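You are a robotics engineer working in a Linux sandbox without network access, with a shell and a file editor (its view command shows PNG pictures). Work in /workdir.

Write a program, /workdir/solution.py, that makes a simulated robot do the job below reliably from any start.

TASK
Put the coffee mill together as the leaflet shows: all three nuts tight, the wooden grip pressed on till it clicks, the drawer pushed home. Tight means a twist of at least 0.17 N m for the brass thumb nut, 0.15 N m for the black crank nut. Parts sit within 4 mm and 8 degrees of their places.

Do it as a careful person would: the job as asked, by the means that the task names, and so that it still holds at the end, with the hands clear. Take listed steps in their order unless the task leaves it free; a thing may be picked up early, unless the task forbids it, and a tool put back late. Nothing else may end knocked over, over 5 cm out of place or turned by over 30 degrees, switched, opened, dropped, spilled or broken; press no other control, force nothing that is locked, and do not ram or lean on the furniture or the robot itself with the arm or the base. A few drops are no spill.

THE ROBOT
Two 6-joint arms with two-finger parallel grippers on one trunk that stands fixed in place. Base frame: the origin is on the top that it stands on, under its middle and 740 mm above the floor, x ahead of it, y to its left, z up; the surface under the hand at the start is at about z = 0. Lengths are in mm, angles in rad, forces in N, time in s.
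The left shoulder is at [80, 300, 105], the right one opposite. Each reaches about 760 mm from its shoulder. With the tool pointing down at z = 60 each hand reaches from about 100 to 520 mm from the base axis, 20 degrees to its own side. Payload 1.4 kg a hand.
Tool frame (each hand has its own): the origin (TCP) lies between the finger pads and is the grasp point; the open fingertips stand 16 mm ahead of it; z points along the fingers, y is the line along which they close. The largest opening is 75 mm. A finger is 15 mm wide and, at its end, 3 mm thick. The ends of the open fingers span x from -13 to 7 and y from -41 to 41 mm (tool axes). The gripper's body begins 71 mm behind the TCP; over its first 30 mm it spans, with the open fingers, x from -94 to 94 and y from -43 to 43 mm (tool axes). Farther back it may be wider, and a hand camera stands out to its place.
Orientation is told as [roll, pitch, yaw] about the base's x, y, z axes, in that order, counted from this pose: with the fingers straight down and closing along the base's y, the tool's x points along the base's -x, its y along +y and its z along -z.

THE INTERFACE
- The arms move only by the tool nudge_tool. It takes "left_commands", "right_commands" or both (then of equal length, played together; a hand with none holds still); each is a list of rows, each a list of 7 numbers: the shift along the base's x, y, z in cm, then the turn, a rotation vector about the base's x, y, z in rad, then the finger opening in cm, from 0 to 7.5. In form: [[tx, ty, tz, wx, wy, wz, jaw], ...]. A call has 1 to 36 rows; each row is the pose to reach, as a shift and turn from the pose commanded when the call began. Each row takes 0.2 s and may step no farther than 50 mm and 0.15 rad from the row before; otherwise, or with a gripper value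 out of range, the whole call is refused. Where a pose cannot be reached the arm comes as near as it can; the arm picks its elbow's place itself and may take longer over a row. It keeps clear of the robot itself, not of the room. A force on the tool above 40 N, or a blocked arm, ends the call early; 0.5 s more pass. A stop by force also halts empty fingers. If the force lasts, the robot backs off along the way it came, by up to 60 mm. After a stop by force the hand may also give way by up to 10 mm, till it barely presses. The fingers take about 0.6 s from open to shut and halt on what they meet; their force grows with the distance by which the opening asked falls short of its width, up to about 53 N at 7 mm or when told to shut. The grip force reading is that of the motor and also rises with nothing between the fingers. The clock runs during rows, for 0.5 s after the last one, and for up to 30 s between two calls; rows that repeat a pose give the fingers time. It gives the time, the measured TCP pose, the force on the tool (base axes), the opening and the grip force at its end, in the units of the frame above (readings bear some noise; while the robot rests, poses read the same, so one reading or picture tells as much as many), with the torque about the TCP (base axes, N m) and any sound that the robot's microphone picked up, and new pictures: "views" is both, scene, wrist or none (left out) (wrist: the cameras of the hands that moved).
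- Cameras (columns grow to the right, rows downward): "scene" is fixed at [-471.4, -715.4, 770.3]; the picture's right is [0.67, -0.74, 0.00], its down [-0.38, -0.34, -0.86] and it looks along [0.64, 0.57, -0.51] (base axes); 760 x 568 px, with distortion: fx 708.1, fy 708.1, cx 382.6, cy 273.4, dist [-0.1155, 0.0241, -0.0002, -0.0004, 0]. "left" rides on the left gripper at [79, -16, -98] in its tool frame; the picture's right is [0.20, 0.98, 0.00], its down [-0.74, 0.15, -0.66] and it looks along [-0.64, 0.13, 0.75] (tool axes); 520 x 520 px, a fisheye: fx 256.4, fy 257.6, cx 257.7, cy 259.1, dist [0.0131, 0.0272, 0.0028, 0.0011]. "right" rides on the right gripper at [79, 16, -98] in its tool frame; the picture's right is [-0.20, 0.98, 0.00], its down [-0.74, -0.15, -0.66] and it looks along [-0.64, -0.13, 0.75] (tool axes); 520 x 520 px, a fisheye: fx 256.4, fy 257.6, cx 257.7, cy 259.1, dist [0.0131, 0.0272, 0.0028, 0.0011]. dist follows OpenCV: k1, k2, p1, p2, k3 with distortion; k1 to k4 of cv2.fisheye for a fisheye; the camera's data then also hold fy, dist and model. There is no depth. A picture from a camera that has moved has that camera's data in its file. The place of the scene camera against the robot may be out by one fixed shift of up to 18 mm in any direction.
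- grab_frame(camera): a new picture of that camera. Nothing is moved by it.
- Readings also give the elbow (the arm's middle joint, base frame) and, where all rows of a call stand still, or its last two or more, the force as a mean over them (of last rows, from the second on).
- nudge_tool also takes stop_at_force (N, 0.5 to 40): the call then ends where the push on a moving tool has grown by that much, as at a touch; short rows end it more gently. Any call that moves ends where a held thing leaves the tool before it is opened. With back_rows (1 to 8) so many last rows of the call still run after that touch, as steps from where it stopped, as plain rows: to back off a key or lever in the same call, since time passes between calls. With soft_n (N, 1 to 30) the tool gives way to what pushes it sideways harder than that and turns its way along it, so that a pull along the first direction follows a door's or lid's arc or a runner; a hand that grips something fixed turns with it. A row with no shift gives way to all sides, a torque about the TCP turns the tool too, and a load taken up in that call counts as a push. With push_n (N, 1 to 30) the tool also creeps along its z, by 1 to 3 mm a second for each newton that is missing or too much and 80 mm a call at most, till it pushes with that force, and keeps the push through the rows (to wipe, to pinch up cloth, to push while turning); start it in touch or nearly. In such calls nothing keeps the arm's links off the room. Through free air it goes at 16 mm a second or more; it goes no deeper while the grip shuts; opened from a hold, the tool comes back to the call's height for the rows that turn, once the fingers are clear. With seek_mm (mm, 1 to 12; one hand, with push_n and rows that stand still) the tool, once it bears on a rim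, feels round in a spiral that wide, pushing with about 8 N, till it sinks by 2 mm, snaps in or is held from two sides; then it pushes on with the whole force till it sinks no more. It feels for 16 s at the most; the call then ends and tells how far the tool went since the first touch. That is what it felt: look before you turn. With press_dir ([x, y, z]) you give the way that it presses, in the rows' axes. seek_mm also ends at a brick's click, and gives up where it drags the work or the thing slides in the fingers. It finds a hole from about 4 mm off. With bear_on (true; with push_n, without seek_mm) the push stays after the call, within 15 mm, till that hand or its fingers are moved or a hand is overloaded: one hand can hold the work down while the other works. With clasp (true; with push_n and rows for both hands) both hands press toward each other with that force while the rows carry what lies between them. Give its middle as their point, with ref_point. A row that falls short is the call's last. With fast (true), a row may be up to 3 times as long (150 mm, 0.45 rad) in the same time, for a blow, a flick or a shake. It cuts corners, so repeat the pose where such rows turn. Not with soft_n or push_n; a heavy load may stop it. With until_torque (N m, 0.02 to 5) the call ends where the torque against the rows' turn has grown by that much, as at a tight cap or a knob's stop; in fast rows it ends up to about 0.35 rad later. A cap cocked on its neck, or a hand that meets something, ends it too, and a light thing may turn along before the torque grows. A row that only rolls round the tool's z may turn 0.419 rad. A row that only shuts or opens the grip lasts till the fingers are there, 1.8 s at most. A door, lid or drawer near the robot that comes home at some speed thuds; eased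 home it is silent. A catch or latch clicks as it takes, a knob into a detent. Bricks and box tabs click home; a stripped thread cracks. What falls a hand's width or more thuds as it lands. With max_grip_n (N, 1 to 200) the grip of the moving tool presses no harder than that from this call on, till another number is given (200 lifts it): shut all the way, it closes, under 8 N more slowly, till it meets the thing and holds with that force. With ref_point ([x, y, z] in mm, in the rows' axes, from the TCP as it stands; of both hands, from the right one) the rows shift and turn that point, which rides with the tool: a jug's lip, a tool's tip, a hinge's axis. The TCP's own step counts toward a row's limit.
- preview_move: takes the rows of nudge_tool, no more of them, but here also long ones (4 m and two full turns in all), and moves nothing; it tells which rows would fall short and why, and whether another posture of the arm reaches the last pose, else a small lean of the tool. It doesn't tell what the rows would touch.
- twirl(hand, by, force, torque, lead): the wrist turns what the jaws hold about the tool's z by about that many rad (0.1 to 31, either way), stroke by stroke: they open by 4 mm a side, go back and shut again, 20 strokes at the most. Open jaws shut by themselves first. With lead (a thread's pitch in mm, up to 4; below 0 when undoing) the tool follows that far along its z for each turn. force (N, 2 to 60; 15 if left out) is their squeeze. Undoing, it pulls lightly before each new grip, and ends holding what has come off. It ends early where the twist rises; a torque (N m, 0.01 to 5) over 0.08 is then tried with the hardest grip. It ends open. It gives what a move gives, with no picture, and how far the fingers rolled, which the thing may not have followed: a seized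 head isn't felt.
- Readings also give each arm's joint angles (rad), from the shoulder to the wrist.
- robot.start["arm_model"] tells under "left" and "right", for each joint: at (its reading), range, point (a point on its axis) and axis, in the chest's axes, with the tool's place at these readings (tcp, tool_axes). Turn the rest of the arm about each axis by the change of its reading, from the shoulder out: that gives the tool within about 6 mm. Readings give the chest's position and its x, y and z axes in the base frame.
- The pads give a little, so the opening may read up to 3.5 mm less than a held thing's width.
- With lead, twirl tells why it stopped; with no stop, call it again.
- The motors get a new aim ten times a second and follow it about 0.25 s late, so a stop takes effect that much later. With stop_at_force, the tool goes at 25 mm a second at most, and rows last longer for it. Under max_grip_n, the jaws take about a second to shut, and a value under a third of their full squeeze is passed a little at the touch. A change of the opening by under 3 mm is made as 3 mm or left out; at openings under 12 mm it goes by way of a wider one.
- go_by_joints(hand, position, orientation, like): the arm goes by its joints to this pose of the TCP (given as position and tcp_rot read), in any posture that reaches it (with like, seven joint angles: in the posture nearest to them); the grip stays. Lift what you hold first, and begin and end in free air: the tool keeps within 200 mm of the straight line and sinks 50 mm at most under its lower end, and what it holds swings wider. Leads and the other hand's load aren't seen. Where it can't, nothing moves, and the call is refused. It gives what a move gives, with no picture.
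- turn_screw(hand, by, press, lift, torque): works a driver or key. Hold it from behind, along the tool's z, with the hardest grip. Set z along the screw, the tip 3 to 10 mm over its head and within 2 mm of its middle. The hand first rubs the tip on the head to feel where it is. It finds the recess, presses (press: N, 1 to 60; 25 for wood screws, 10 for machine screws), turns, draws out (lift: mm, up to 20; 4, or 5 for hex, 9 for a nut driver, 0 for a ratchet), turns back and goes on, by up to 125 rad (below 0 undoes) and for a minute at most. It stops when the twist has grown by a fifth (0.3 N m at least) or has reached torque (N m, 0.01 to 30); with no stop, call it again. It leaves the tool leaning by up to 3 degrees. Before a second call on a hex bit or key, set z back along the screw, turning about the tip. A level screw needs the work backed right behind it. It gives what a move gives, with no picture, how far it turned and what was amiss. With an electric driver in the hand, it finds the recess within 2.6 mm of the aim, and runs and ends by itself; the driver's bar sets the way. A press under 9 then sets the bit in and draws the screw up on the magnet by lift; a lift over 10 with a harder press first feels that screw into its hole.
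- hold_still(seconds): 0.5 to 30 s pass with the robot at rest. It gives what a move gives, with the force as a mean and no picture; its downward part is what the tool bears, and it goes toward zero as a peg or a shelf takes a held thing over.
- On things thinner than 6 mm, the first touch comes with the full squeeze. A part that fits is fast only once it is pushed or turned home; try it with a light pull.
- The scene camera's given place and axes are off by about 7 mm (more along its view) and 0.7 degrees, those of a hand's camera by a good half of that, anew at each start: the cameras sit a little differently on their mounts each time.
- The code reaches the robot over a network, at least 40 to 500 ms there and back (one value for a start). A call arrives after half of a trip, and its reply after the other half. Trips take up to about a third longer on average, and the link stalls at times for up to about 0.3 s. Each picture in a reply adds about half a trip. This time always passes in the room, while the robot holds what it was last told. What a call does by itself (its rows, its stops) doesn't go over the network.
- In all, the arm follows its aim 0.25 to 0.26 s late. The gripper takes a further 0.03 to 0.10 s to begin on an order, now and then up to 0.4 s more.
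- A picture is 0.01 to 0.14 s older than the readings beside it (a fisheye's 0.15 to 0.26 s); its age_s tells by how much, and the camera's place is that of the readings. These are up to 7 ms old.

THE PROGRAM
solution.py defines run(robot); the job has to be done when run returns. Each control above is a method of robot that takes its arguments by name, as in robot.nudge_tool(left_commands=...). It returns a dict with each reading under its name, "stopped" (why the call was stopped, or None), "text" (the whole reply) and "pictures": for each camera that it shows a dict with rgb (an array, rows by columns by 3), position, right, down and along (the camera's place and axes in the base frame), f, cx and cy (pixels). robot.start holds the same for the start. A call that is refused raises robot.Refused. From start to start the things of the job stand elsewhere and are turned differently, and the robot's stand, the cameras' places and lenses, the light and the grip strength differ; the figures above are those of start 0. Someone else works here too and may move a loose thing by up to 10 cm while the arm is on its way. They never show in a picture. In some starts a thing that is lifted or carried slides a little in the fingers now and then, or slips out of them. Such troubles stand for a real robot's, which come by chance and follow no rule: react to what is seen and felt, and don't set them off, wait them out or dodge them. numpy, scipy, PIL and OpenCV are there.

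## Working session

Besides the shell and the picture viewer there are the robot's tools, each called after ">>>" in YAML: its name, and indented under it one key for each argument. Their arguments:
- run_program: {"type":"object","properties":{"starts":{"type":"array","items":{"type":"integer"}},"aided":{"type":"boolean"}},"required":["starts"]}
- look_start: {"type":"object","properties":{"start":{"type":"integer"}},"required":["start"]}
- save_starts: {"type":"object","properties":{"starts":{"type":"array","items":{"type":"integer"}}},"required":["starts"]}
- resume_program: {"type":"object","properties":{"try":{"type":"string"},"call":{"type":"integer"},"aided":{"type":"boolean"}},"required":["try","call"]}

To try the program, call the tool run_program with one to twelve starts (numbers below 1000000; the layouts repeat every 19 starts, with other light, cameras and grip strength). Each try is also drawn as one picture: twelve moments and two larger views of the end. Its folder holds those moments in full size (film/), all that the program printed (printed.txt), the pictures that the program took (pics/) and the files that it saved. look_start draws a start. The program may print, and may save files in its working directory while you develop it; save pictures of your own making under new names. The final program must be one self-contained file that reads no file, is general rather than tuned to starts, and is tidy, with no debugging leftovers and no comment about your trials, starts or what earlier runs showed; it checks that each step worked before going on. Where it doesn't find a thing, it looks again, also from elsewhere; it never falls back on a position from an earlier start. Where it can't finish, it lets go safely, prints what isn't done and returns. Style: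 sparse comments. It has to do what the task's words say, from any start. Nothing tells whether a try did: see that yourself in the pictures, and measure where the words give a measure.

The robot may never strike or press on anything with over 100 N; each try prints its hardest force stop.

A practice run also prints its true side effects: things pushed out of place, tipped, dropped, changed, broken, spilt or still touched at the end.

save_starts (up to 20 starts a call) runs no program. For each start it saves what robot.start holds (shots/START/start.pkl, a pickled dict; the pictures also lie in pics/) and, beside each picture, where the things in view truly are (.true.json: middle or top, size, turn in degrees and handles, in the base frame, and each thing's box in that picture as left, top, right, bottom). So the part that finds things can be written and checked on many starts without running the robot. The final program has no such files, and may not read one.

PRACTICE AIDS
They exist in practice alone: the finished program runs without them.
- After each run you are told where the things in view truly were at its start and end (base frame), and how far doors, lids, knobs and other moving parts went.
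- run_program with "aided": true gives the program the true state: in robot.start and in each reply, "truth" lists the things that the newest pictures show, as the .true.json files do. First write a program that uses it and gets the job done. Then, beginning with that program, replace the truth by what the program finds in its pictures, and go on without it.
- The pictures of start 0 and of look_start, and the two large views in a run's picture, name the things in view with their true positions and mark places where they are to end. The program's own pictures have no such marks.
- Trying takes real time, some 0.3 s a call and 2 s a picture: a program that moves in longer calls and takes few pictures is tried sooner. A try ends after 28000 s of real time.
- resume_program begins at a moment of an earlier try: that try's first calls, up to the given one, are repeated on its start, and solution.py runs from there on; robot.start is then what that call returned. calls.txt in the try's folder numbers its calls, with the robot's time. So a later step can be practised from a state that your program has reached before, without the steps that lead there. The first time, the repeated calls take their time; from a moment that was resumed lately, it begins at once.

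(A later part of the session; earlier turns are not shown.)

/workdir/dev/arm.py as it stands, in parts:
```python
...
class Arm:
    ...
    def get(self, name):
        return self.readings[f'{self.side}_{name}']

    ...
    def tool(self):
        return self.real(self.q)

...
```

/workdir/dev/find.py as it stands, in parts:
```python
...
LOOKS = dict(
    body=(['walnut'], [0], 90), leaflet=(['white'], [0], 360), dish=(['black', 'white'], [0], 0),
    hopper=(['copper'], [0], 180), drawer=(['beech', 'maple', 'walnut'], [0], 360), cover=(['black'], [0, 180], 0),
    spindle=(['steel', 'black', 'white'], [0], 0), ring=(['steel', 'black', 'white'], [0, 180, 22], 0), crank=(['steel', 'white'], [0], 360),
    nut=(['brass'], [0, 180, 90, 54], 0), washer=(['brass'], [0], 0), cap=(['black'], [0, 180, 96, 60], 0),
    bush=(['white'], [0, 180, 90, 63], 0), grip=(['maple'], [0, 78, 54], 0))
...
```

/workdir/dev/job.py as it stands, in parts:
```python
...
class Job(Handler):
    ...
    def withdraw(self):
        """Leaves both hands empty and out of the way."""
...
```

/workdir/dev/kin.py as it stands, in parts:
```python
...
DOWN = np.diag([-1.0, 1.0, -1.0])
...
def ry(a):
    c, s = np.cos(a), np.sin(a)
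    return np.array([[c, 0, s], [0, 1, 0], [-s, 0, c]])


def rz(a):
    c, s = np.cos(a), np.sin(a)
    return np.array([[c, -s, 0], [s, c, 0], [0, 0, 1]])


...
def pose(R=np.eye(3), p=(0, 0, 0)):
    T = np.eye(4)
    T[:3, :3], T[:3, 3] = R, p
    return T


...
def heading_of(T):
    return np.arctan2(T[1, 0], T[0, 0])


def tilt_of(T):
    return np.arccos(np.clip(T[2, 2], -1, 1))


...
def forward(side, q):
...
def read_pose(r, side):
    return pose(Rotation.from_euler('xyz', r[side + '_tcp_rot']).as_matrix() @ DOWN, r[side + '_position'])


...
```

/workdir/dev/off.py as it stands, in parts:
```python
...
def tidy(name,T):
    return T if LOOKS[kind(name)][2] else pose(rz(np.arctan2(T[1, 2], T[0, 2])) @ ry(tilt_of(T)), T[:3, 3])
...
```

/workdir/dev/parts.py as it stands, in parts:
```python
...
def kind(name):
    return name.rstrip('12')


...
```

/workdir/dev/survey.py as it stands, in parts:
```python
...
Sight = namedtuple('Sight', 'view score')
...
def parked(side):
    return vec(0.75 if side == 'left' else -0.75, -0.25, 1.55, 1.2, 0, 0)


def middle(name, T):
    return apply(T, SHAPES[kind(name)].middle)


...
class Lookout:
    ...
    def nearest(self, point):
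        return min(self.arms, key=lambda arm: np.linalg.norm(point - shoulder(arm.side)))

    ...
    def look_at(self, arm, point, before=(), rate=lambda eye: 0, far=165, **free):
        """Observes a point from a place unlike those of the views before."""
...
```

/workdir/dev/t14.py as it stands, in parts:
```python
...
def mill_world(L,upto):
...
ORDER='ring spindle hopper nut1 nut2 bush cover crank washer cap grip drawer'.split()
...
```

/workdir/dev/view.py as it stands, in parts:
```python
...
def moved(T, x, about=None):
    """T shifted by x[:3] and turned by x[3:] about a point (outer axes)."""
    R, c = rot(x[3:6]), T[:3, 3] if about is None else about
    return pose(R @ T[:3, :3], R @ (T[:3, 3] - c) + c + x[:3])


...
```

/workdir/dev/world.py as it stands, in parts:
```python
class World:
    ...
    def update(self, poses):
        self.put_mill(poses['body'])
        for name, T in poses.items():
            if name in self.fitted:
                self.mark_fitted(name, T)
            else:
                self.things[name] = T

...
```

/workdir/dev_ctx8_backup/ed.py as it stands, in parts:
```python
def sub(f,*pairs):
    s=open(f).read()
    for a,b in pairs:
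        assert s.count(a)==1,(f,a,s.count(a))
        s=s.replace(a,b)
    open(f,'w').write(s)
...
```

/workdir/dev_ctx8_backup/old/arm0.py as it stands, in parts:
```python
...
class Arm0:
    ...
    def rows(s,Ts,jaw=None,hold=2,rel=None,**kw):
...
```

>>> run_program:
  starts: [59,60,61,62,63,64,65,66,67,69]
  aided: true

```text
start 59: the program ran to its end; ended at 168 s after 46 calls; force stops 0; side effects: mill spindle is still touched; picture: runs/041_start59/film.png
truly, at the start (base frame, mm): coffee mill body middle [260.0, 120.0, 49.0], turned -90.0 degrees; ring burr middle [225.0, 231.0, 16.0], turned -121.0 degrees; burr spindle middle [230.0, 345.0, 64.0], turned -90.0 degrees; copper hopper middle [342.0, 315.0, 34.0], turned -90.0 degrees; spindle bush middle [311.0, -122.0, 17.0], turned -16.0 degrees; hopper cover middle [241.0, -66.0, 15.0], turned 171.0 degrees; mill crank middle [382.0, -185.0, 20.0], turned 72.0 degrees; brass washer middle [280.0, -195.0, 18.0], turned -90.0 degrees; grounds drawer middle [254.0, 422.0, 31.0], turned -90.0 degrees; brass thumb nut middle [301.0, 25.0, 10.0], turned -103.0 degrees; brass thumb nut middle [250.0, -144.0, 18.0], turned 82.0 degrees; black crank nut middle [229.0, 20.0, 12.0], turned 105.0 degrees; wooden crank grip middle [354.0, -58.0, 21.0], turned -172.0 degrees; table football ball middle [281.0, -305.0, 22.0], turned 79.0 degrees; small ball dish middle [281.0, -305.0, 10.0], turned -101.0 degrees; burr board middle [280.0, 350.0, 17.0], turned -90.0 degrees
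truly, at the end (base frame, mm): coffee mill body middle [260.0, 120.0, 49.0], turned -90.0 degrees; ring burr middle [259.0, 119.0, 92.0], turned 146.0 degrees; burr spindle middle [258.0, 117.0, 165.0], turned -162.0 degrees; copper hopper middle [342.0, 315.0, 34.0], turned -90.0 degrees; spindle bush middle [311.0, -122.0, 17.0], turned -16.0 degrees; hopper cover middle [241.0, -66.0, 15.0], turned 171.0 degrees; mill crank middle [382.0, -185.0, 20.0], turned 72.0 degrees; brass washer middle [280.0, -195.0, 18.0], turned -90.0 degrees; grounds drawer middle [253.0, 422.0, 31.0], turned -90.0 degrees; brass thumb nut middle [301.0, 25.0, 10.0], turned -103.0 degrees; brass thumb nut middle [250.0, -144.0, 18.0], turned 82.0 degrees; black crank nut middle [229.0, 20.0, 12.0], turned 105.0 degrees; wooden crank grip middle [354.0, -58.0, 21.0], turned -172.0 degrees; crank board middle [280.0, -110.0, 10.0], turned -90.0 degrees; burr board middle [280.0, 350.0, 17.0], turned -90.0 degrees; coffee mill leaflet middle [549.0, 139.0, 133.0], turned -84.0 degrees
    self.pass_gate(arm, aim, gate)
    ~~~~~~~~~~~~~~^^^^^^^^^^^^^^^^
  File "solution.py", line 2148, in pass_gate
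    lean = self.world.things['spindle'][:3, 2] * [1, 1, 0] * (not last)
           ~~~~~~~~~~~~~~~~~^^^^^^^^^^^
KeyError: 'spindle'

start 60: the program ran to its end; ended at 172 s after 48 calls; force stops 0; side effects: mill spindle is still touched; picture: runs/041_start60/film.png
truly, at the start (base frame, mm): coffee mill body middle [269.0, 71.0, 49.0], turned -93.0 degrees; ring burr middle [225.0, 187.0, 16.0], turned 28.0 degrees; burr spindle middle [230.0, 295.0, 64.0], turned -90.0 degrees; copper hopper middle [360.0, 247.0, 34.0], turned 150.0 degrees; spindle bush middle [185.0, -182.0, 17.0], turned -90.0 degrees; hopper cover middle [277.0, -110.0, 15.0], turned -90.0 degrees; mill crank middle [340.0, -177.0, 23.0], turned -90.0 degrees; brass washer middle [280.0, -245.0, 18.0], turned -90.0 degrees; grounds drawer middle [172.0, 389.0, 30.0], turned 175.0 degrees; brass thumb nut middle [342.0, -51.0, 18.0], turned -25.0 degrees; brass thumb nut middle [227.0, -184.0, 18.0], turned 37.0 degrees; black crank nut middle [282.0, -46.0, 20.0], turned -9.0 degrees; wooden crank grip middle [406.0, -174.0, 13.0], turned -83.0 degrees; table football ball middle [354.0, -357.0, 22.0], turned 106.0 degrees; small ball dish middle [354.0, -357.0, 10.0], turned -74.0 degrees; burr board middle [280.0, 300.0, 17.0], turned -90.0 degrees
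truly, at the end (base frame, mm): coffee mill body middle [269.0, 71.0, 49.0], turned -93.0 degrees; ring burr middle [268.0, 72.0, 92.0], turned -66.0 degrees; burr spindle middle [266.0, 70.0, 167.0], turned -165.0 degrees; copper hopper middle [360.0, 247.0, 34.0], turned 151.0 degrees; spindle bush middle [185.0, -182.0, 17.0], turned -90.0 degrees; hopper cover middle [277.0, -110.0, 15.0], turned -90.0 degrees; mill crank middle [340.0, -177.0, 23.0], turned -90.0 degrees; brass washer middle [280.0, -245.0, 18.0], turned -90.0 degrees; grounds drawer middle [172.0, 389.0, 30.0], turned 175.0 degrees; brass thumb nut middle [342.0, -51.0, 18.0], turned -25.0 degrees; brass thumb nut middle [227.0, -184.0, 18.0], turned 37.0 degrees; black crank nut middle [282.0, -46.0, 20.0], turned -9.0 degrees; wooden crank grip middle [406.0, -174.0, 13.0], turned -83.0 degrees; crank board middle [280.0, -160.0, 10.0], turned -90.0 degrees; burr board middle [280.0, 300.0, 17.0], turned -90.0 degrees; coffee mill leaflet middle [568.0, 74.0, 133.0], turned -91.0 degrees
    self.pass_gate(arm, aim, gate)
    ~~~~~~~~~~~~~~^^^^^^^^^^^^^^^^
  File "solution.py", line 2148, in pass_gate
    lean = self.world.things['spindle'][:3, 2] * [1, 1, 0] * (not last)
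           ~~~~~~~~~~~~~~~~~^^^^^^^^^^^
KeyError: 'spindle'

start 61: the program ran to its end; ended at 191 s after 47 calls; force stops 0; side effects: mill spindle is still touched; picture: runs/041_start61/film.png
truly, at the start (base frame, mm): coffee mill body middle [331.0, 137.0, 49.0], turned -88.0 degrees; ring burr middle [227.0, 265.0, 15.0], turned 41.0 degrees; burr spindle middle [280.0, 345.0, 64.0], turned -90.0 degrees; copper hopper middle [463.0, 236.0, 30.0], turned -93.0 degrees; spindle bush middle [385.0, -25.0, 17.0], turned -90.0 degrees; hopper cover middle [327.0, -60.0, 15.0], turned -90.0 degrees; mill crank middle [412.0, -114.0, 21.0], turned -84.0 degrees; brass washer middle [330.0, -195.0, 18.0], turned -90.0 degrees; grounds drawer middle [303.0, 422.0, 31.0], turned -90.0 degrees; brass thumb nut middle [231.0, -33.0, 18.0], turned 101.0 degrees; brass thumb nut middle [429.0, -14.0, 18.0], turned -133.0 degrees; black crank nut middle [263.0, -185.0, 20.0], turned 146.0 degrees; wooden crank grip middle [350.0, 17.0, 18.0], turned 59.0 degrees; table football ball middle [372.0, -334.0, 22.0], turned 76.0 degrees; small ball dish middle [372.0, -334.0, 10.0], turned -104.0 degrees; burr board middle [330.0, 350.0, 17.0], turned -90.0 degrees
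truly, at the end (base frame, mm): coffee mill body middle [331.0, 137.0, 49.0], turned -88.0 degrees; ring burr middle [332.0, 138.0, 92.0], turned -98.0 degrees; burr spindle middle [330.0, 134.0, 165.0], turned -138.0 degrees; copper hopper middle [463.0, 236.0, 30.0], turned -93.0 degrees; spindle bush middle [385.0, -25.0, 17.0], turned -90.0 degrees; hopper cover middle [327.0, -60.0, 15.0], turned -90.0 degrees; mill crank middle [412.0, -114.0, 21.0], turned -84.0 degrees; brass washer middle [330.0, -195.0, 18.0], turned -90.0 degrees; grounds drawer middle [303.0, 422.0, 31.0], turned -90.0 degrees; brass thumb nut middle [231.0, -33.0, 18.0], turned 101.0 degrees; brass thumb nut middle [429.0, -14.0, 18.0], turned -133.0 degrees; black crank nut middle [263.0, -185.0, 20.0], turned 146.0 degrees; wooden crank grip middle [350.0, 17.0, 18.0], turned 59.0 degrees; crank board middle [330.0, -110.0, 10.0], turned -90.0 degrees; burr board middle [330.0, 350.0, 17.0], turned -90.0 degrees; coffee mill leaflet middle [611.0, 144.0, 133.0], turned -88.0 degrees
    self.pass_gate(arm, aim, gate)
    ~~~~~~~~~~~~~~^^^^^^^^^^^^^^^^
  File "solution.py", line 2148, in pass_gate
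    lean = self.world.things['spindle'][:3, 2] * [1, 1, 0] * (not last)
           ~~~~~~~~~~~~~~~~~^^^^^^^^^^^
KeyError: 'spindle'

start 62: the program ran to its end; ended at 167 s after 47 calls; force stops 0; side effects: mill spindle is still touched; picture: runs/041_start62/film.png
truly, at the start (base frame, mm): coffee mill body middle [319.0, 115.0, 49.0], turned -23.0 degrees; ring burr middle [269.0, 248.0, 16.0], turned 17.0 degrees; burr spindle middle [280.0, 345.0, 64.0], turned -90.0 degrees; copper hopper middle [404.0, 398.0, 34.0], turned -157.0 degrees; spindle bush middle [233.0, -161.0, 17.0], turned 87.0 degrees; hopper cover middle [325.0, -64.0, 15.0], turned -92.0 degrees; mill crank middle [420.0, -105.0, 20.0], turned 36.0 degrees; brass washer middle [323.0, -199.0, 18.0], turned -92.0 degrees; grounds drawer middle [219.0, 433.0, 30.0], turned 75.0 degrees; brass thumb nut middle [262.0, -43.0, 18.0], turned 42.0 degrees; brass thumb nut middle [262.0, -87.0, 18.0], turned -92.0 degrees; black crank nut middle [247.0, -206.0, 20.0], turned 10.0 degrees; wooden crank grip middle [338.0, -145.0, 21.0], turned 78.0 degrees; table football ball middle [341.0, -307.0, 22.0], turned 64.0 degrees; small ball dish middle [341.0, -307.0, 10.0], turned -116.0 degrees; burr board middle [330.0, 350.0, 17.0], turned -90.0 degrees
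truly, at the end (base frame, mm): coffee mill body middle [319.0, 115.0, 49.0], turned -23.0 degrees; ring burr middle [318.0, 116.0, 92.0], turned 41.0 degrees; burr spindle middle [316.0, 111.0, 167.0], turned -133.0 degrees; copper hopper middle [404.0, 398.0, 34.0], turned -157.0 degrees; spindle bush middle [233.0, -161.0, 17.0], turned 87.0 degrees; hopper cover middle [325.0, -64.0, 15.0], turned -92.0 degrees; mill crank middle [420.0, -105.0, 20.0], turned 36.0 degrees; brass washer middle [323.0, -199.0, 18.0], turned -92.0 degrees; grounds drawer middle [219.0, 433.0, 30.0], turned 75.0 degrees; brass thumb nut middle [262.0, -43.0, 18.0], turned 42.0 degrees; brass thumb nut middle [262.0, -87.0, 18.0], turned -92.0 degrees; black crank nut middle [247.0, -206.0, 20.0], turned 10.0 degrees; wooden crank grip middle [338.0, -145.0, 21.0], turned 78.0 degrees; crank board middle [326.0, -114.0, 10.0], turned -92.0 degrees; burr board middle [330.0, 350.0, 17.0], turned -90.0 degrees; coffee mill leaflet middle [605.0, 96.0, 133.0], turned -88.0 degrees
    self.pass_gate(arm, aim, gate)
    ~~~~~~~~~~~~~~^^^^^^^^^^^^^^^^
  File "solution.py", line 2148, in pass_gate
    lean = self.world.things['spindle'][:3, 2] * [1, 1, 0] * (not last)
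           ~~~~~~~~~~~~~~~~~^^^^^^^^^^^
KeyError: 'spindle'

start 63: the program ran to its end; ended at 166 s after 49 calls; force stops 0; side effects: mill spindle is still touched; picture: runs/041_start63/film.png
truly, at the start (base frame, mm): coffee mill body middle [280.0, 89.0, 49.0], turned -94.0 degrees; ring burr middle [240.0, 224.0, 16.0], turned -89.0 degrees; burr spindle middle [239.0, 294.0, 64.0], turned -89.0 degrees; copper hopper middle [351.0, 266.0, 34.0], turned -89.0 degrees; spindle bush middle [218.0, -49.0, 17.0], turned -16.0 degrees; hopper cover middle [277.0, -110.0, 15.0], turned -90.0 degrees; mill crank middle [364.0, -213.0, 21.0], turned -66.0 degrees; brass washer middle [280.0, -245.0, 18.0], turned -90.0 degrees; grounds drawer middle [261.0, 371.0, 31.0], turned -89.0 degrees; brass thumb nut middle [269.0, -26.0, 10.0], turned -37.0 degrees; brass thumb nut middle [215.0, -135.0, 18.0], turned -90.0 degrees; black crank nut middle [427.0, -133.0, 12.0], turned -28.0 degrees; wooden crank grip middle [126.0, -227.0, 13.0], turned 34.0 degrees; table football ball middle [313.0, -361.0, 22.0], turned 76.0 degrees; small ball dish middle [313.0, -361.0, 10.0], turned -104.0 degrees; burr board middle [289.0, 300.0, 17.0], turned -89.0 degrees
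truly, at the end (base frame, mm): coffee mill body middle [280.0, 89.0, 49.0], turned -94.0 degrees; ring burr middle [280.0, 88.0, 92.0], turned -145.0 degrees; burr spindle middle [278.0, 87.0, 167.0], turned -150.0 degrees; copper hopper middle [351.0, 266.0, 34.0], turned -89.0 degrees; spindle bush middle [218.0, -49.0, 17.0], turned -16.0 degrees; hopper cover middle [277.0, -110.0, 15.0], turned -90.0 degrees; mill crank middle [364.0, -213.0, 21.0], turned -66.0 degrees; brass washer middle [280.0, -245.0, 18.0], turned -90.0 degrees; grounds drawer middle [261.0, 371.0, 31.0], turned -89.0 degrees; brass thumb nut middle [269.0, -26.0, 10.0], turned -37.0 degrees; brass thumb nut middle [215.0, -135.0, 18.0], turned -90.0 degrees; black crank nut middle [427.0, -133.0, 12.0], turned -28.0 degrees; wooden crank grip middle [126.0, -227.0, 13.0], turned 34.0 degrees; crank board middle [280.0, -160.0, 10.0], turned -90.0 degrees; coffee mill leaflet middle [536.0, 65.0, 133.0], turned -88.0 degrees; burr board middle [289.0, 300.0, 17.0], turned -89.0 degrees
    self.pass_gate(arm, aim, gate)
    ~~~~~~~~~~~~~~^^^^^^^^^^^^^^^^
  File "solution.py", line 2148, in pass_gate
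    lean = self.world.things['spindle'][:3, 2] * [1, 1, 0] * (not last)
           ~~~~~~~~~~~~~~~~~^^^^^^^^^^^
KeyError: 'spindle'

start 64: the program ran to its end; ended at 170 s after 48 calls; force stops 0; side effects: mill spindle is still touched; picture: runs/041_start64/film.png
truly, at the start (base frame, mm): coffee mill body middle [310.0, 170.0, 49.0], turned -90.0 degrees; ring burr middle [295.0, 276.0, 15.0], turned 8.0 degrees; burr spindle middle [280.0, 395.0, 64.0], turned -90.0 degrees; copper hopper middle [426.0, 363.0, 34.0], turned -86.0 degrees; spindle bush middle [295.0, 85.0, 12.0], turned 180.0 degrees; hopper cover middle [327.0, -10.0, 15.0], turned -90.0 degrees; mill crank middle [390.0, -77.0, 23.0], turned -90.0 degrees; brass washer middle [330.0, -145.0, 18.0], turned -90.0 degrees; grounds drawer middle [304.0, 472.0, 31.0], turned -90.0 degrees; brass thumb nut middle [256.0, -96.0, 18.0], turned -160.0 degrees; brass thumb nut middle [268.0, 6.0, 18.0], turned -83.0 degrees; black crank nut middle [243.0, 69.0, 12.0], turned -166.0 degrees; wooden crank grip middle [265.0, -150.0, 26.0], turned -90.0 degrees; table football ball middle [487.0, -219.0, 22.0], turned 125.0 degrees; small ball dish middle [487.0, -219.0, 10.0], turned -55.0 degrees; burr board middle [330.0, 400.0, 17.0], turned -90.0 degrees
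truly, at the end (base frame, mm): coffee mill body middle [310.0, 170.0, 49.0], turned -90.0 degrees; ring burr middle [311.0, 170.0, 92.0], turned -2.0 degrees; burr spindle middle [309.0, 167.0, 169.0], turned -143.0 degrees; copper hopper middle [426.0, 363.0, 34.0], turned -86.0 degrees; spindle bush middle [295.0, 85.0, 12.0], turned 180.0 degrees; hopper cover middle [327.0, -10.0, 15.0], turned -90.0 degrees; mill crank middle [390.0, -77.0, 23.0], turned -90.0 degrees; brass washer middle [330.0, -145.0, 18.0], turned -90.0 degrees; grounds drawer middle [303.0, 472.0, 31.0], turned -90.0 degrees; brass thumb nut middle [256.0, -96.0, 18.0], turned -160.0 degrees; brass thumb nut middle [268.0, 6.0, 18.0], turned -83.0 degrees; black crank nut middle [243.0, 69.0, 12.0], turned -166.0 degrees; wooden crank grip middle [265.0, -150.0, 26.0], turned -90.0 degrees; crank board middle [330.0, -60.0, 10.0], turned -90.0 degrees; burr board middle [330.0, 400.0, 17.0], turned -90.0 degrees; coffee mill leaflet middle [598.0, 166.0, 133.0], turned -86.0 degrees
    self.pass_gate(arm, aim, gate)
    ~~~~~~~~~~~~~~^^^^^^^^^^^^^^^^
  File "solution.py", line 2148, in pass_gate
    lean = self.world.things['spindle'][:3, 2] * [1, 1, 0] * (not last)
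           ~~~~~~~~~~~~~~~~~^^^^^^^^^^^
KeyError: 'spindle'

start 65: the program ran to its end; ended at 164 s after 47 calls; force stops 0; side effects: mill spindle is still touched; picture: runs/041_start65/film.png
truly, at the start (base frame, mm): coffee mill body middle [273.0, 129.0, 49.0], turned -88.0 degrees; ring burr middle [292.0, 288.0, 16.0], turned -172.0 degrees; burr spindle middle [280.0, 345.0, 64.0], turned -90.0 degrees; copper hopper middle [435.0, 216.0, 32.0], turned -63.0 degrees; spindle bush middle [396.0, -10.0, 17.0], turned -30.0 degrees; hopper cover middle [336.0, -113.0, 15.0], turned 2.0 degrees; mill crank middle [390.0, -127.0, 23.0], turned -90.0 degrees; brass washer middle [330.0, -195.0, 18.0], turned -90.0 degrees; grounds drawer middle [303.0, 422.0, 31.0], turned -90.0 degrees; brass thumb nut middle [444.0, -138.0, 12.0], turned 89.0 degrees; brass thumb nut middle [244.0, -70.0, 18.0], turned 87.0 degrees; black crank nut middle [324.0, -4.0, 20.0], turned 178.0 degrees; wooden crank grip middle [269.0, -166.0, 21.0], turned 27.0 degrees; table football ball middle [323.0, -302.0, 22.0], turned 119.0 degrees; small ball dish middle [323.0, -302.0, 10.0], turned -61.0 degrees; burr board middle [330.0, 350.0, 17.0], turned -90.0 degrees
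truly, at the end (base frame, mm): coffee mill body middle [273.0, 129.0, 49.0], turned -88.0 degrees; ring burr middle [273.0, 130.0, 92.0], turned -174.0 degrees; burr spindle middle [273.0, 126.0, 166.0], turned -136.0 degrees; copper hopper middle [435.0, 216.0, 32.0], turned -63.0 degrees; spindle bush middle [396.0, -10.0, 17.0], turned -30.0 degrees; hopper cover middle [336.0, -113.0, 15.0], turned 2.0 degrees; mill crank middle [390.0, -127.0, 23.0], turned -90.0 degrees; brass washer middle [330.0, -195.0, 18.0], turned -90.0 degrees; grounds drawer middle [304.0, 422.0, 31.0], turned -90.0 degrees; brass thumb nut middle [444.0, -138.0, 12.0], turned 89.0 degrees; brass thumb nut middle [244.0, -70.0, 18.0], turned 87.0 degrees; black crank nut middle [324.0, -4.0, 20.0], turned 178.0 degrees; wooden crank grip middle [269.0, -166.0, 21.0], turned 27.0 degrees; crank board middle [330.0, -110.0, 10.0], turned -90.0 degrees; burr board middle [330.0, 350.0, 17.0], turned -90.0 degrees; coffee mill leaflet middle [611.0, 135.0, 133.0], turned -89.0 degrees
    self.pass_gate(arm, aim, gate)
    ~~~~~~~~~~~~~~^^^^^^^^^^^^^^^^
  File "solution.py", line 2148, in pass_gate
    lean = self.world.things['spindle'][:3, 2] * [1, 1, 0] * (not last)
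           ~~~~~~~~~~~~~~~~~^^^^^^^^^^^
KeyError: 'spindle'

start 66: the program ran to its end; ended at 178 s after 50 calls; force stops 0; side effects: mill spindle is still touched; picture: runs/041_start66/film.png
truly, at the start (base frame, mm): coffee mill body middle [209.0, 121.0, 49.0], turned -92.0 degrees; burr spindle middle [180.0, 345.0, 64.0], turned -90.0 degrees; copper hopper middle [280.0, 256.0, 34.0], turned 169.0 degrees; spindle bush middle [290.0, 18.0, 9.0], turned 140.0 degrees; hopper cover middle [212.0, -14.0, 15.0], turned -110.0 degrees; mill crank middle [317.0, -176.0, 19.0], turned -150.0 degrees; brass washer middle [230.0, -195.0, 18.0], turned -90.0 degrees; grounds drawer middle [204.0, 422.0, 31.0], turned -90.0 degrees; brass thumb nut middle [129.0, 19.0, 10.0], turned -44.0 degrees; brass thumb nut middle [165.0, -85.0, 18.0], turned -90.0 degrees; black crank nut middle [328.0, -35.0, 20.0], turned 171.0 degrees; wooden crank grip middle [166.0, -129.0, 21.0], turned 4.0 degrees; table football ball middle [269.0, -328.0, 22.0], turned 65.0 degrees; small ball dish middle [269.0, -328.0, 10.0], turned -115.0 degrees; burr board middle [230.0, 350.0, 17.0], turned -90.0 degrees; coffee mill leaflet middle [512.0, 100.0, 133.0], turned -86.0 degrees
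truly, at the end (base frame, mm): coffee mill body middle [209.0, 121.0, 49.0], turned -92.0 degrees; ring burr middle [209.0, 122.0, 92.0], turned 95.0 degrees; burr spindle middle [207.0, 123.0, 167.0], turned 162.0 degrees; copper hopper middle [280.0, 256.0, 34.0], turned 169.0 degrees; spindle bush middle [290.0, 18.0, 9.0], turned 140.0 degrees; hopper cover middle [212.0, -14.0, 15.0], turned -110.0 degrees; mill crank middle [317.0, -176.0, 19.0], turned -150.0 degrees; brass washer middle [230.0, -195.0, 18.0], turned -90.0 degrees; grounds drawer middle [203.0, 422.0, 31.0], turned -90.0 degrees; brass thumb nut middle [129.0, 19.0, 10.0], turned -44.0 degrees; brass thumb nut middle [165.0, -85.0, 18.0], turned -90.0 degrees; black crank nut middle [328.0, -35.0, 20.0], turned 171.0 degrees; wooden crank grip middle [166.0, -129.0, 21.0], turned 4.0 degrees; crank board middle [230.0, -110.0, 10.0], turned -90.0 degrees; burr board middle [230.0, 350.0, 17.0], turned -90.0 degrees; coffee mill leaflet middle [512.0, 100.0, 133.0], turned -86.0 degrees
    self.pass_gate(arm, aim, gate)
    ~~~~~~~~~~~~~~^^^^^^^^^^^^^^^^
  File "solution.py", line 2148, in pass_gate
    lean = self.world.things['spindle'][:3, 2] * [1, 1, 0] * (not last)
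           ~~~~~~~~~~~~~~~~~^^^^^^^^^^^
KeyError: 'spindle'

start 67: the program ran to its end; ended at 160 s after 48 calls; force stops 0; side effects: mill spindle is still touched; picture: runs/041_start67/film.png
truly, at the start (base frame, mm): coffee mill body middle [310.0, -30.0, 49.0], turned -90.0 degrees; ring burr middle [254.0, 120.0, 16.0], turned -102.0 degrees; burr spindle middle [280.0, 195.0, 64.0], turned -90.0 degrees; copper hopper middle [450.0, 82.0, 31.0], turned -72.0 degrees; spindle bush middle [301.0, -283.0, 17.0], turned -30.0 degrees; hopper cover middle [327.0, -210.0, 15.0], turned -90.0 degrees; mill crank middle [390.0, -277.0, 23.0], turned -90.0 degrees; brass washer middle [330.0, -345.0, 18.0], turned -90.0 degrees; grounds drawer middle [260.0, 276.0, 31.0], turned -93.0 degrees; brass thumb nut middle [411.0, -131.0, 10.0], turned -64.0 degrees; brass thumb nut middle [289.0, -148.0, 18.0], turned -11.0 degrees; black crank nut middle [247.0, -296.0, 20.0], turned -143.0 degrees; wooden crank grip middle [265.0, -350.0, 26.0], turned -90.0 degrees; crank board middle [330.0, -260.0, 10.0], turned -90.0 degrees; red-striped towel middle [396.0, 421.0, 20.0], its own corners [[491.0, 498.0, 2.0], [424.0, 413.0, 1.0], [333.0, 343.0, 1.0], [349.0, 530.0, 1.0]], 24% lying open; burr board middle [330.0, 200.0, 17.0], turned -90.0 degrees
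truly, at the end (base frame, mm): coffee mill body middle [310.0, -30.0, 49.0], turned -90.0 degrees; ring burr middle [310.0, -30.0, 92.0], turned -104.0 degrees; burr spindle middle [307.0, -31.0, 168.0], turned -112.0 degrees; copper hopper middle [450.0, 82.0, 31.0], turned -72.0 degrees; spindle bush middle [301.0, -283.0, 17.0], turned -30.0 degrees; hopper cover middle [327.0, -210.0, 15.0], turned -90.0 degrees; mill crank middle [390.0, -277.0, 23.0], turned -90.0 degrees; brass washer middle [330.0, -345.0, 18.0], turned -90.0 degrees; grounds drawer middle [260.0, 276.0, 31.0], turned -93.0 degrees; brass thumb nut middle [411.0, -131.0, 10.0], turned -64.0 degrees; brass thumb nut middle [289.0, -148.0, 18.0], turned -11.0 degrees; black crank nut middle [247.0, -296.0, 20.0], turned -143.0 degrees; wooden crank grip middle [265.0, -350.0, 26.0], turned -90.0 degrees; crank board middle [330.0, -260.0, 10.0], turned -90.0 degrees; burr board middle [330.0, 200.0, 17.0], turned -90.0 degrees; coffee mill leaflet middle [625.0, -19.0, 133.0], turned -91.0 degrees
    self.pass_gate(arm, aim, gate)
    ~~~~~~~~~~~~~~^^^^^^^^^^^^^^^^
  File "solution.py", line 2148, in pass_gate
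    lean = self.world.things['spindle'][:3, 2] * [1, 1, 0] * (not last)
           ~~~~~~~~~~~~~~~~~^^^^^^^^^^^
KeyError: 'spindle'

start 69: the program ran to its end; ended at 167 s after 46 calls; force stops 0; side effects: mill spindle is still touched; picture: runs/041_start69/film.png
truly, at the start (base frame, mm): coffee mill body middle [273.0, 174.0, 49.0], turned -96.0 degrees; ring burr middle [263.0, 319.0, 16.0], turned 77.0 degrees; burr spindle middle [230.0, 395.0, 64.0], turned -90.0 degrees; copper hopper middle [402.0, 308.0, 31.0], turned -87.0 degrees; spindle bush middle [207.0, 39.0, 17.0], turned 81.0 degrees; hopper cover middle [277.0, -10.0, 15.0], turned -90.0 degrees; mill crank middle [391.0, -78.0, 18.0], turned -17.0 degrees; brass washer middle [280.0, -145.0, 18.0], turned -90.0 degrees; grounds drawer middle [253.0, 472.0, 31.0], turned -90.0 degrees; brass thumb nut middle [259.0, -107.0, 18.0], turned -169.0 degrees; brass thumb nut middle [354.0, -17.0, 18.0], turned 91.0 degrees; black crank nut middle [215.0, -95.0, 20.0], turned -90.0 degrees; wooden crank grip middle [215.0, -150.0, 26.0], turned -90.0 degrees; table football ball middle [361.0, -262.0, 22.0], turned 104.0 degrees; small ball dish middle [361.0, -262.0, 10.0], turned -76.0 degrees; burr board middle [280.0, 400.0, 17.0], turned -90.0 degrees
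truly, at the end (base frame, mm): coffee mill body middle [273.0, 174.0, 49.0], turned -96.0 degrees; ring burr middle [272.0, 174.0, 92.0], turned 35.0 degrees; burr spindle middle [271.0, 174.0, 167.0], turned -161.0 degrees; copper hopper middle [402.0, 308.0, 31.0], turned -87.0 degrees; spindle bush middle [207.0, 39.0, 17.0], turned 81.0 degrees; hopper cover middle [277.0, -10.0, 15.0], turned -90.0 degrees; mill crank middle [391.0, -78.0, 18.0], turned -17.0 degrees; brass washer middle [280.0, -145.0, 18.0], turned -90.0 degrees; grounds drawer middle [254.0, 472.0, 31.0], turned -90.0 degrees; brass thumb nut middle [259.0, -107.0, 18.0], turned -169.0 degrees; brass thumb nut middle [354.0, -17.0, 18.0], turned 91.0 degrees; black crank nut middle [215.0, -95.0, 20.0], turned -90.0 degrees; wooden crank grip middle [215.0, -150.0, 26.0], turned -90.0 degrees; crank board middle [280.0, -60.0, 10.0], turned -90.0 degrees; burr board middle [280.0, 400.0, 17.0], turned -90.0 degrees; coffee mill leaflet middle [573.0, 154.0, 133.0], turned -88.0 degrees
    self.pass_gate(arm, aim, gate)
    ~~~~~~~~~~~~~~^^^^^^^^^^^^^^^^
  File "solution.py", line 2148, in pass_gate
    lean = self.world.things['spindle'][:3, 2] * [1, 1, 0] * (not last)
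           ~~~~~~~~~~~~~~~~~^^^^^^^^^^^
KeyError: 'spindle'
```

```bash
cd /workdir/dev; cat > e10.py <<'E'
from ed import *
sub('job.py', ("        lean = self.world.things['spindle'][:3, 2] * [1, 1, 0] * (not last)\n", "        lean = np.zeros(3) if last else self.world.things['spindle'][:3, 2] * [1, 1, 0]\n"))
E
./py e10.py; sed -n 1,40p t14.py; cat > smoke.py <<'E'
"""kinematic smoke test of the whole job with vision stubbed: ./py smoke.py LAYOUT [first step]"""
from t14 import *
import off, collections, traceback
L=int(sys.argv[1]); first=int(sys.argv[2]) if len(sys.argv)>2 else 1
job=mill_world(L,ORDER[:first-1]); w=job.world; w.home=w.things['body']; rnd=np.random.default_rng(0); S=dict(width=20,n=0,held=0)
def setpose(side,T,gap):
    job.readings.update({side+'_position':T[:3,3].copy(),side+'_tcp_rot':Rotation.from_matrix(T[:3,:3]@DOWN).as_euler('xyz'),side+'_finger_gap':gap,side+'_contact_force':[0,0,0],side+'_torque':[0,0,0]})
for a in job.arms: setpose(a.side,forward(a.side,parked(a.side)),75)
class Sim:
    def nudge_tool(s,**kw):
        side='left' if 'left_commands' in kw else 'right'; rows=np.array(kw[side+'_commands']); S['n']+=1
        d=np.diff(np.vstack([np.zeros(7),rows]),axis=0); assert len(rows)<=36 and np.linalg.norm(d[:,:3],axis=1).max()<5.001
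        r=rows[-1]; arm=job.arms[side=='left']; T=moved(read_pose(job.readings,side),np.r_[r[:3]*10,r[3:6]])
        setpose(side,T,r[6]*10 or S['width']); stop=None
        if kw.get('until_torque') and rnd.random()<.5: stop='the torque grew'
        return dict(stopped=stop,text='',heard='snap',pictures={})
sim=Sim()
for a in job.arms: a.robot=sim
class V:
    def __init__(s,arm): s.C=arm.tool@arm.mount; s.screens=[]
def observe(arm,boards=True,search=False,**free):
    for n in free: w.things[n]
    return Sight(V(arm),collections.defaultdict(lambda:.6))
job.observe=observe; off.two_view_hold=lambda a,v:None
def look_for(name,T,views):
    job.look_at(job.nearest(T[:3,3]),middle(name,T)); t=np.degrees(tilt_of(T)); rest=min(LOOKS[kind(name)][1][:3],key=lambda r:abs(r-t))
    if not LOOKS[kind(name)][2]: w.things[name]=pose(tidy(name,T)[:3,:3]@ry(np.radians(rest-t)),T[:3,3])
    elif t<15 and S.get('moved')==name: w.things[name]=pose(rz(heading_of(T)),T[:3,3])
    return True
job.look_for=look_for
def guess(views,name,guesses,play):
    if name=='drawer': S['dr']=S.get('dr',0)+1; return 9,guesses[10 if S['dr']==1 else 0]
    return 9,guesses[0]
off.best_guess=guess
for f in('pick','tighten'):
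    def wrap_(name,*a,_f=getattr(job,f)):
        S['width']=a[-1].grasp.width; S['moved']=name; return _f(name,*a)
    setattr(job,f,wrap_)
steps=[*((job.put_on,n) for n in('ring','spindle','hopper')),(job.screw_on_nut,'nut1'),(job.screw_on_nut,'nut2'),(job.put_on,'bush'),(job.put_on,'cover'),(job.put_on_crank,),(job.put_on,'washer'),(job.screw_on_cap,),(job.press_on_grip,),(job.point_crank,),(job.close_drawer,),(job.withdraw,)]
for f,*a in steps[first-1:]:
    t=time.time()
    try: f(*a); print(f.__name__,*a,'ok %d %.0fs'%(S['n'],time.time()-t),end='; ',flush=True)
    except Trouble as e: print('\nTROUBLE',f.__name__,a,e); job.withdraw()
print()
E
./py smoke.py 3 2>&1 | tail
```

```text
from t2 import *
def make_worlds(Ls):
    for L in Ls:
        arms,views,tr,B,objs=calibrated(L); w=World(B); w.things['leaflet']=find_leaflet(views,w).pose
        b=objs[0][1]; k=np.round(wrap(np.radians(tr['body'][0]['yaw'])-heading_of(b))/np.pi*2); w.things['body']=b@pose(rz(k*np.pi/2)); sh=b[:2,3]-tr['body'][0]['centre'][:2]
        for view in views: view.screens=[(SHAPES['body'],inv(view.C)@w.things['body'])]
        for name in LOOSE:
            f=search(kind(name),views,w,*w.region(),hints=[w.cup]*(name=='spindle'))
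            if f and f[0].edge>.33: w.things[name]=tidy(name,f[0].pose)
            else: print(L,'MISSING',name)
            if name in w.things and kind(name) in tr:
                d=min(np.hypot(*(middle(name,w.things[name])[:2]-sh-t['centre'][:2])) for t in tr[kind(name)])
                if d>8: print(L,name,'off',d)
        pickle.dump((B,w.things,[(a.theta,a.mount) for a in arms]),open(f'w/{L}.pkl','wb')); print(L,sh,flush=True)
def mill_world(L,upto):
    B,things,cal=pickle.load(open(f'w/{L}.pkl','rb'))
    job=load_job('../runs/025_start3/state_0467_washerdone.pkl'); w=job.world=World(B); w.things=things; w.home=things['body']
    for a,(th,m) in zip(job.arms,cal):
        a.theta,a.mount,a.drift=th,m,np.eye(4); T=forward(a.side,parked(a.side))
        job.readings[a.side+'_position']=T[:3,3]; job.readings[a.side+'_tcp_rot']=Rotation.from_matrix(T[:3,:3]@DOWN).as_euler('xyz')
    w.bases=[placed([item], arm.base)[0] for item, arm in zip(BASES, job.arms)]
    for n in upto: w.mark_fitted(n,job.seat(n))
    return job
ORDER='ring spindle hopper nut1 nut2 bush cover crank washer cap grip drawer'.split()
if __name__=='__main__': make_worlds(map(int,sys.argv[1:]))
  File "/workdir/dev/job.py", line 321, in screw_on_cap
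    self.find_crank()
    ~~~~~~~~~~~~~~~^^
  File "/workdir/dev/job.py", line 289, in find_crank
    world.turn_crank(0)
    ~~~~~~~~~~~~~~~~^^^
  File "/workdir/dev/world.py", line 72, in turn_crank
    seat = self.fitted['crank']
           ~~~~~~~~~~~^^^^^^^^^
KeyError: 'crank'
```

```bash
cd /workdir/dev; ls; wc -l kin.py cam.py solids.py view.py parts.py arm.py calib.py find.py world.py plan.py survey.py handle.py job.py; cat smoke.py
```

```text
arm.py
ba.py
build.py
calib.py
cam.py
col.pkl
dev.py
dry
e1.py
e10.py
e2.py
e3.py
e4.py
e5.py
e6.py
e7.py
e8.py
e9.py
ed.py
ex4.py
fb.py
find.py
finger.pkl
handle.py
job.py
kin.py
lg
m1.py
m2.py
m3.py
m4.py
m5.py
modules.txt
mont.py
objs0.pkl
off.py
old
parts.py
plan.py
plot.py
py
shp.py
smoke.py
solids.py
st
survey.py
t1.py
t10.py
t10b.py
t11.py
t12.py
t13.py
t14.py
t15.py
t16.py
t17.py
t18.py
t19.py
t2.py
t20.py
t21.py
t22.py
t23.py
t24.py
t25.py
t26.py
t27.py
t28.py
t29.py
t3.py
t30.py
t31.py
t32.py
t33.py
t4.py
t5.py
t6.py
t7.py
t8.py
t9.py
tools.py
view.py
w
wb.py
wb0.pkl
wb1.pkl
wb2.pkl
wb2.py
world.py
x1.py
x2.py
x3.py
x4.py
   122 kin.py
    27 cam.py
   147 solids.py
   156 view.py
   132 parts.py
   342 arm.py
   108 calib.py
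   213 find.py
    87 world.py
   174 plan.py
   335 survey.py
   174 handle.py
   626 job.py
  2643 total
"""kinematic smoke test of the whole job with vision stubbed: ./py smoke.py LAYOUT [first step]"""
from t14 import *
import off, collections, traceback
L=int(sys.argv[1]); first=int(sys.argv[2]) if len(sys.argv)>2 else 1
job=mill_world(L,ORDER[:first-1]); w=job.world; w.home=w.things['body']; rnd=np.random.default_rng(0); S=dict(width=20,n=0,held=0)
def setpose(side,T,gap):
    job.readings.update({side+'_position':T[:3,3].copy(),side+'_tcp_rot':Rotation.from_matrix(T[:3,:3]@DOWN).as_euler('xyz'),side+'_finger_gap':gap,side+'_contact_force':[0,0,0],side+'_torque':[0,0,0]})
for a in job.arms: setpose(a.side,forward(a.side,parked(a.side)),75)
class Sim:
    def nudge_tool(s,**kw):
        side='left' if 'left_commands' in kw else 'right'; rows=np.array(kw[side+'_commands']); S['n']+=1
        d=np.diff(np.vstack([np.zeros(7),rows]),axis=0); assert len(rows)<=36 and np.linalg.norm(d[:,:3],axis=1).max()<5.001
        r=rows[-1]; arm=job.arms[side=='left']; T=moved(read_pose(job.readings,side),np.r_[r[:3]*10,r[3:6]])
        setpose(side,T,r[6]*10 or S['width']); stop=None
        if kw.get('until_torque') and rnd.random()<.5: stop='the torque grew'
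        return dict(stopped=stop,text='',heard='snap',pictures={})
sim=Sim()
for a in job.arms: a.robot=sim
class V:
    def __init__(s,arm): s.C=arm.tool@arm.mount; s.screens=[]
def observe(arm,boards=True,search=False,**free):
    for n in free: w.things[n]
    return Sight(V(arm),collections.defaultdict(lambda:.6))
job.observe=observe; off.two_view_hold=lambda a,v:None
def look_for(name,T,views):
    job.look_at(job.nearest(T[:3,3]),middle(name,T)); t=np.degrees(tilt_of(T)); rest=min(LOOKS[kind(name)][1][:3],key=lambda r:abs(r-t))
    if not LOOKS[kind(name)][2]: w.things[name]=pose(tidy(name,T)[:3,:3]@ry(np.radians(rest-t)),T[:3,3])
    elif t<15 and S.get('moved')==name: w.things[name]=pose(rz(heading_of(T)),T[:3,3])
    return True
job.look_for=look_for
def guess(views,name,guesses,play):
    if name=='drawer': S['dr']=S.get('dr',0)+1; return 9,guesses[10 if S['dr']==1 else 0]
    return 9,guesses[0]
off.best_guess=guess
for f in('pick','tighten'):
    def wrap_(name,*a,_f=getattr(job,f)):
        S['width']=a[-1].grasp.width; S['moved']=name; return _f(name,*a)
    setattr(job,f,wrap_)
steps=[*((job.put_on,n) for n in('ring','spindle','hopper')),(job.screw_on_nut,'nut1'),(job.screw_on_nut,'nut2'),(job.put_on,'bush'),(job.put_on,'cover'),(job.put_on_crank,),(job.put_on,'washer'),(job.screw_on_cap,),(job.press_on_grip,),(job.point_crank,),(job.close_drawer,),(job.withdraw,)]
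for f,*a in steps[first-1:]:
    t=time.time()
    try: f(*a); print(f.__name__,*a,'ok %d %.0fs'%(S['n'],time.time()-t),end='; ',flush=True)
    except Trouble as e: print('\nTROUBLE',f.__name__,a,e); job.withdraw()
print()
```

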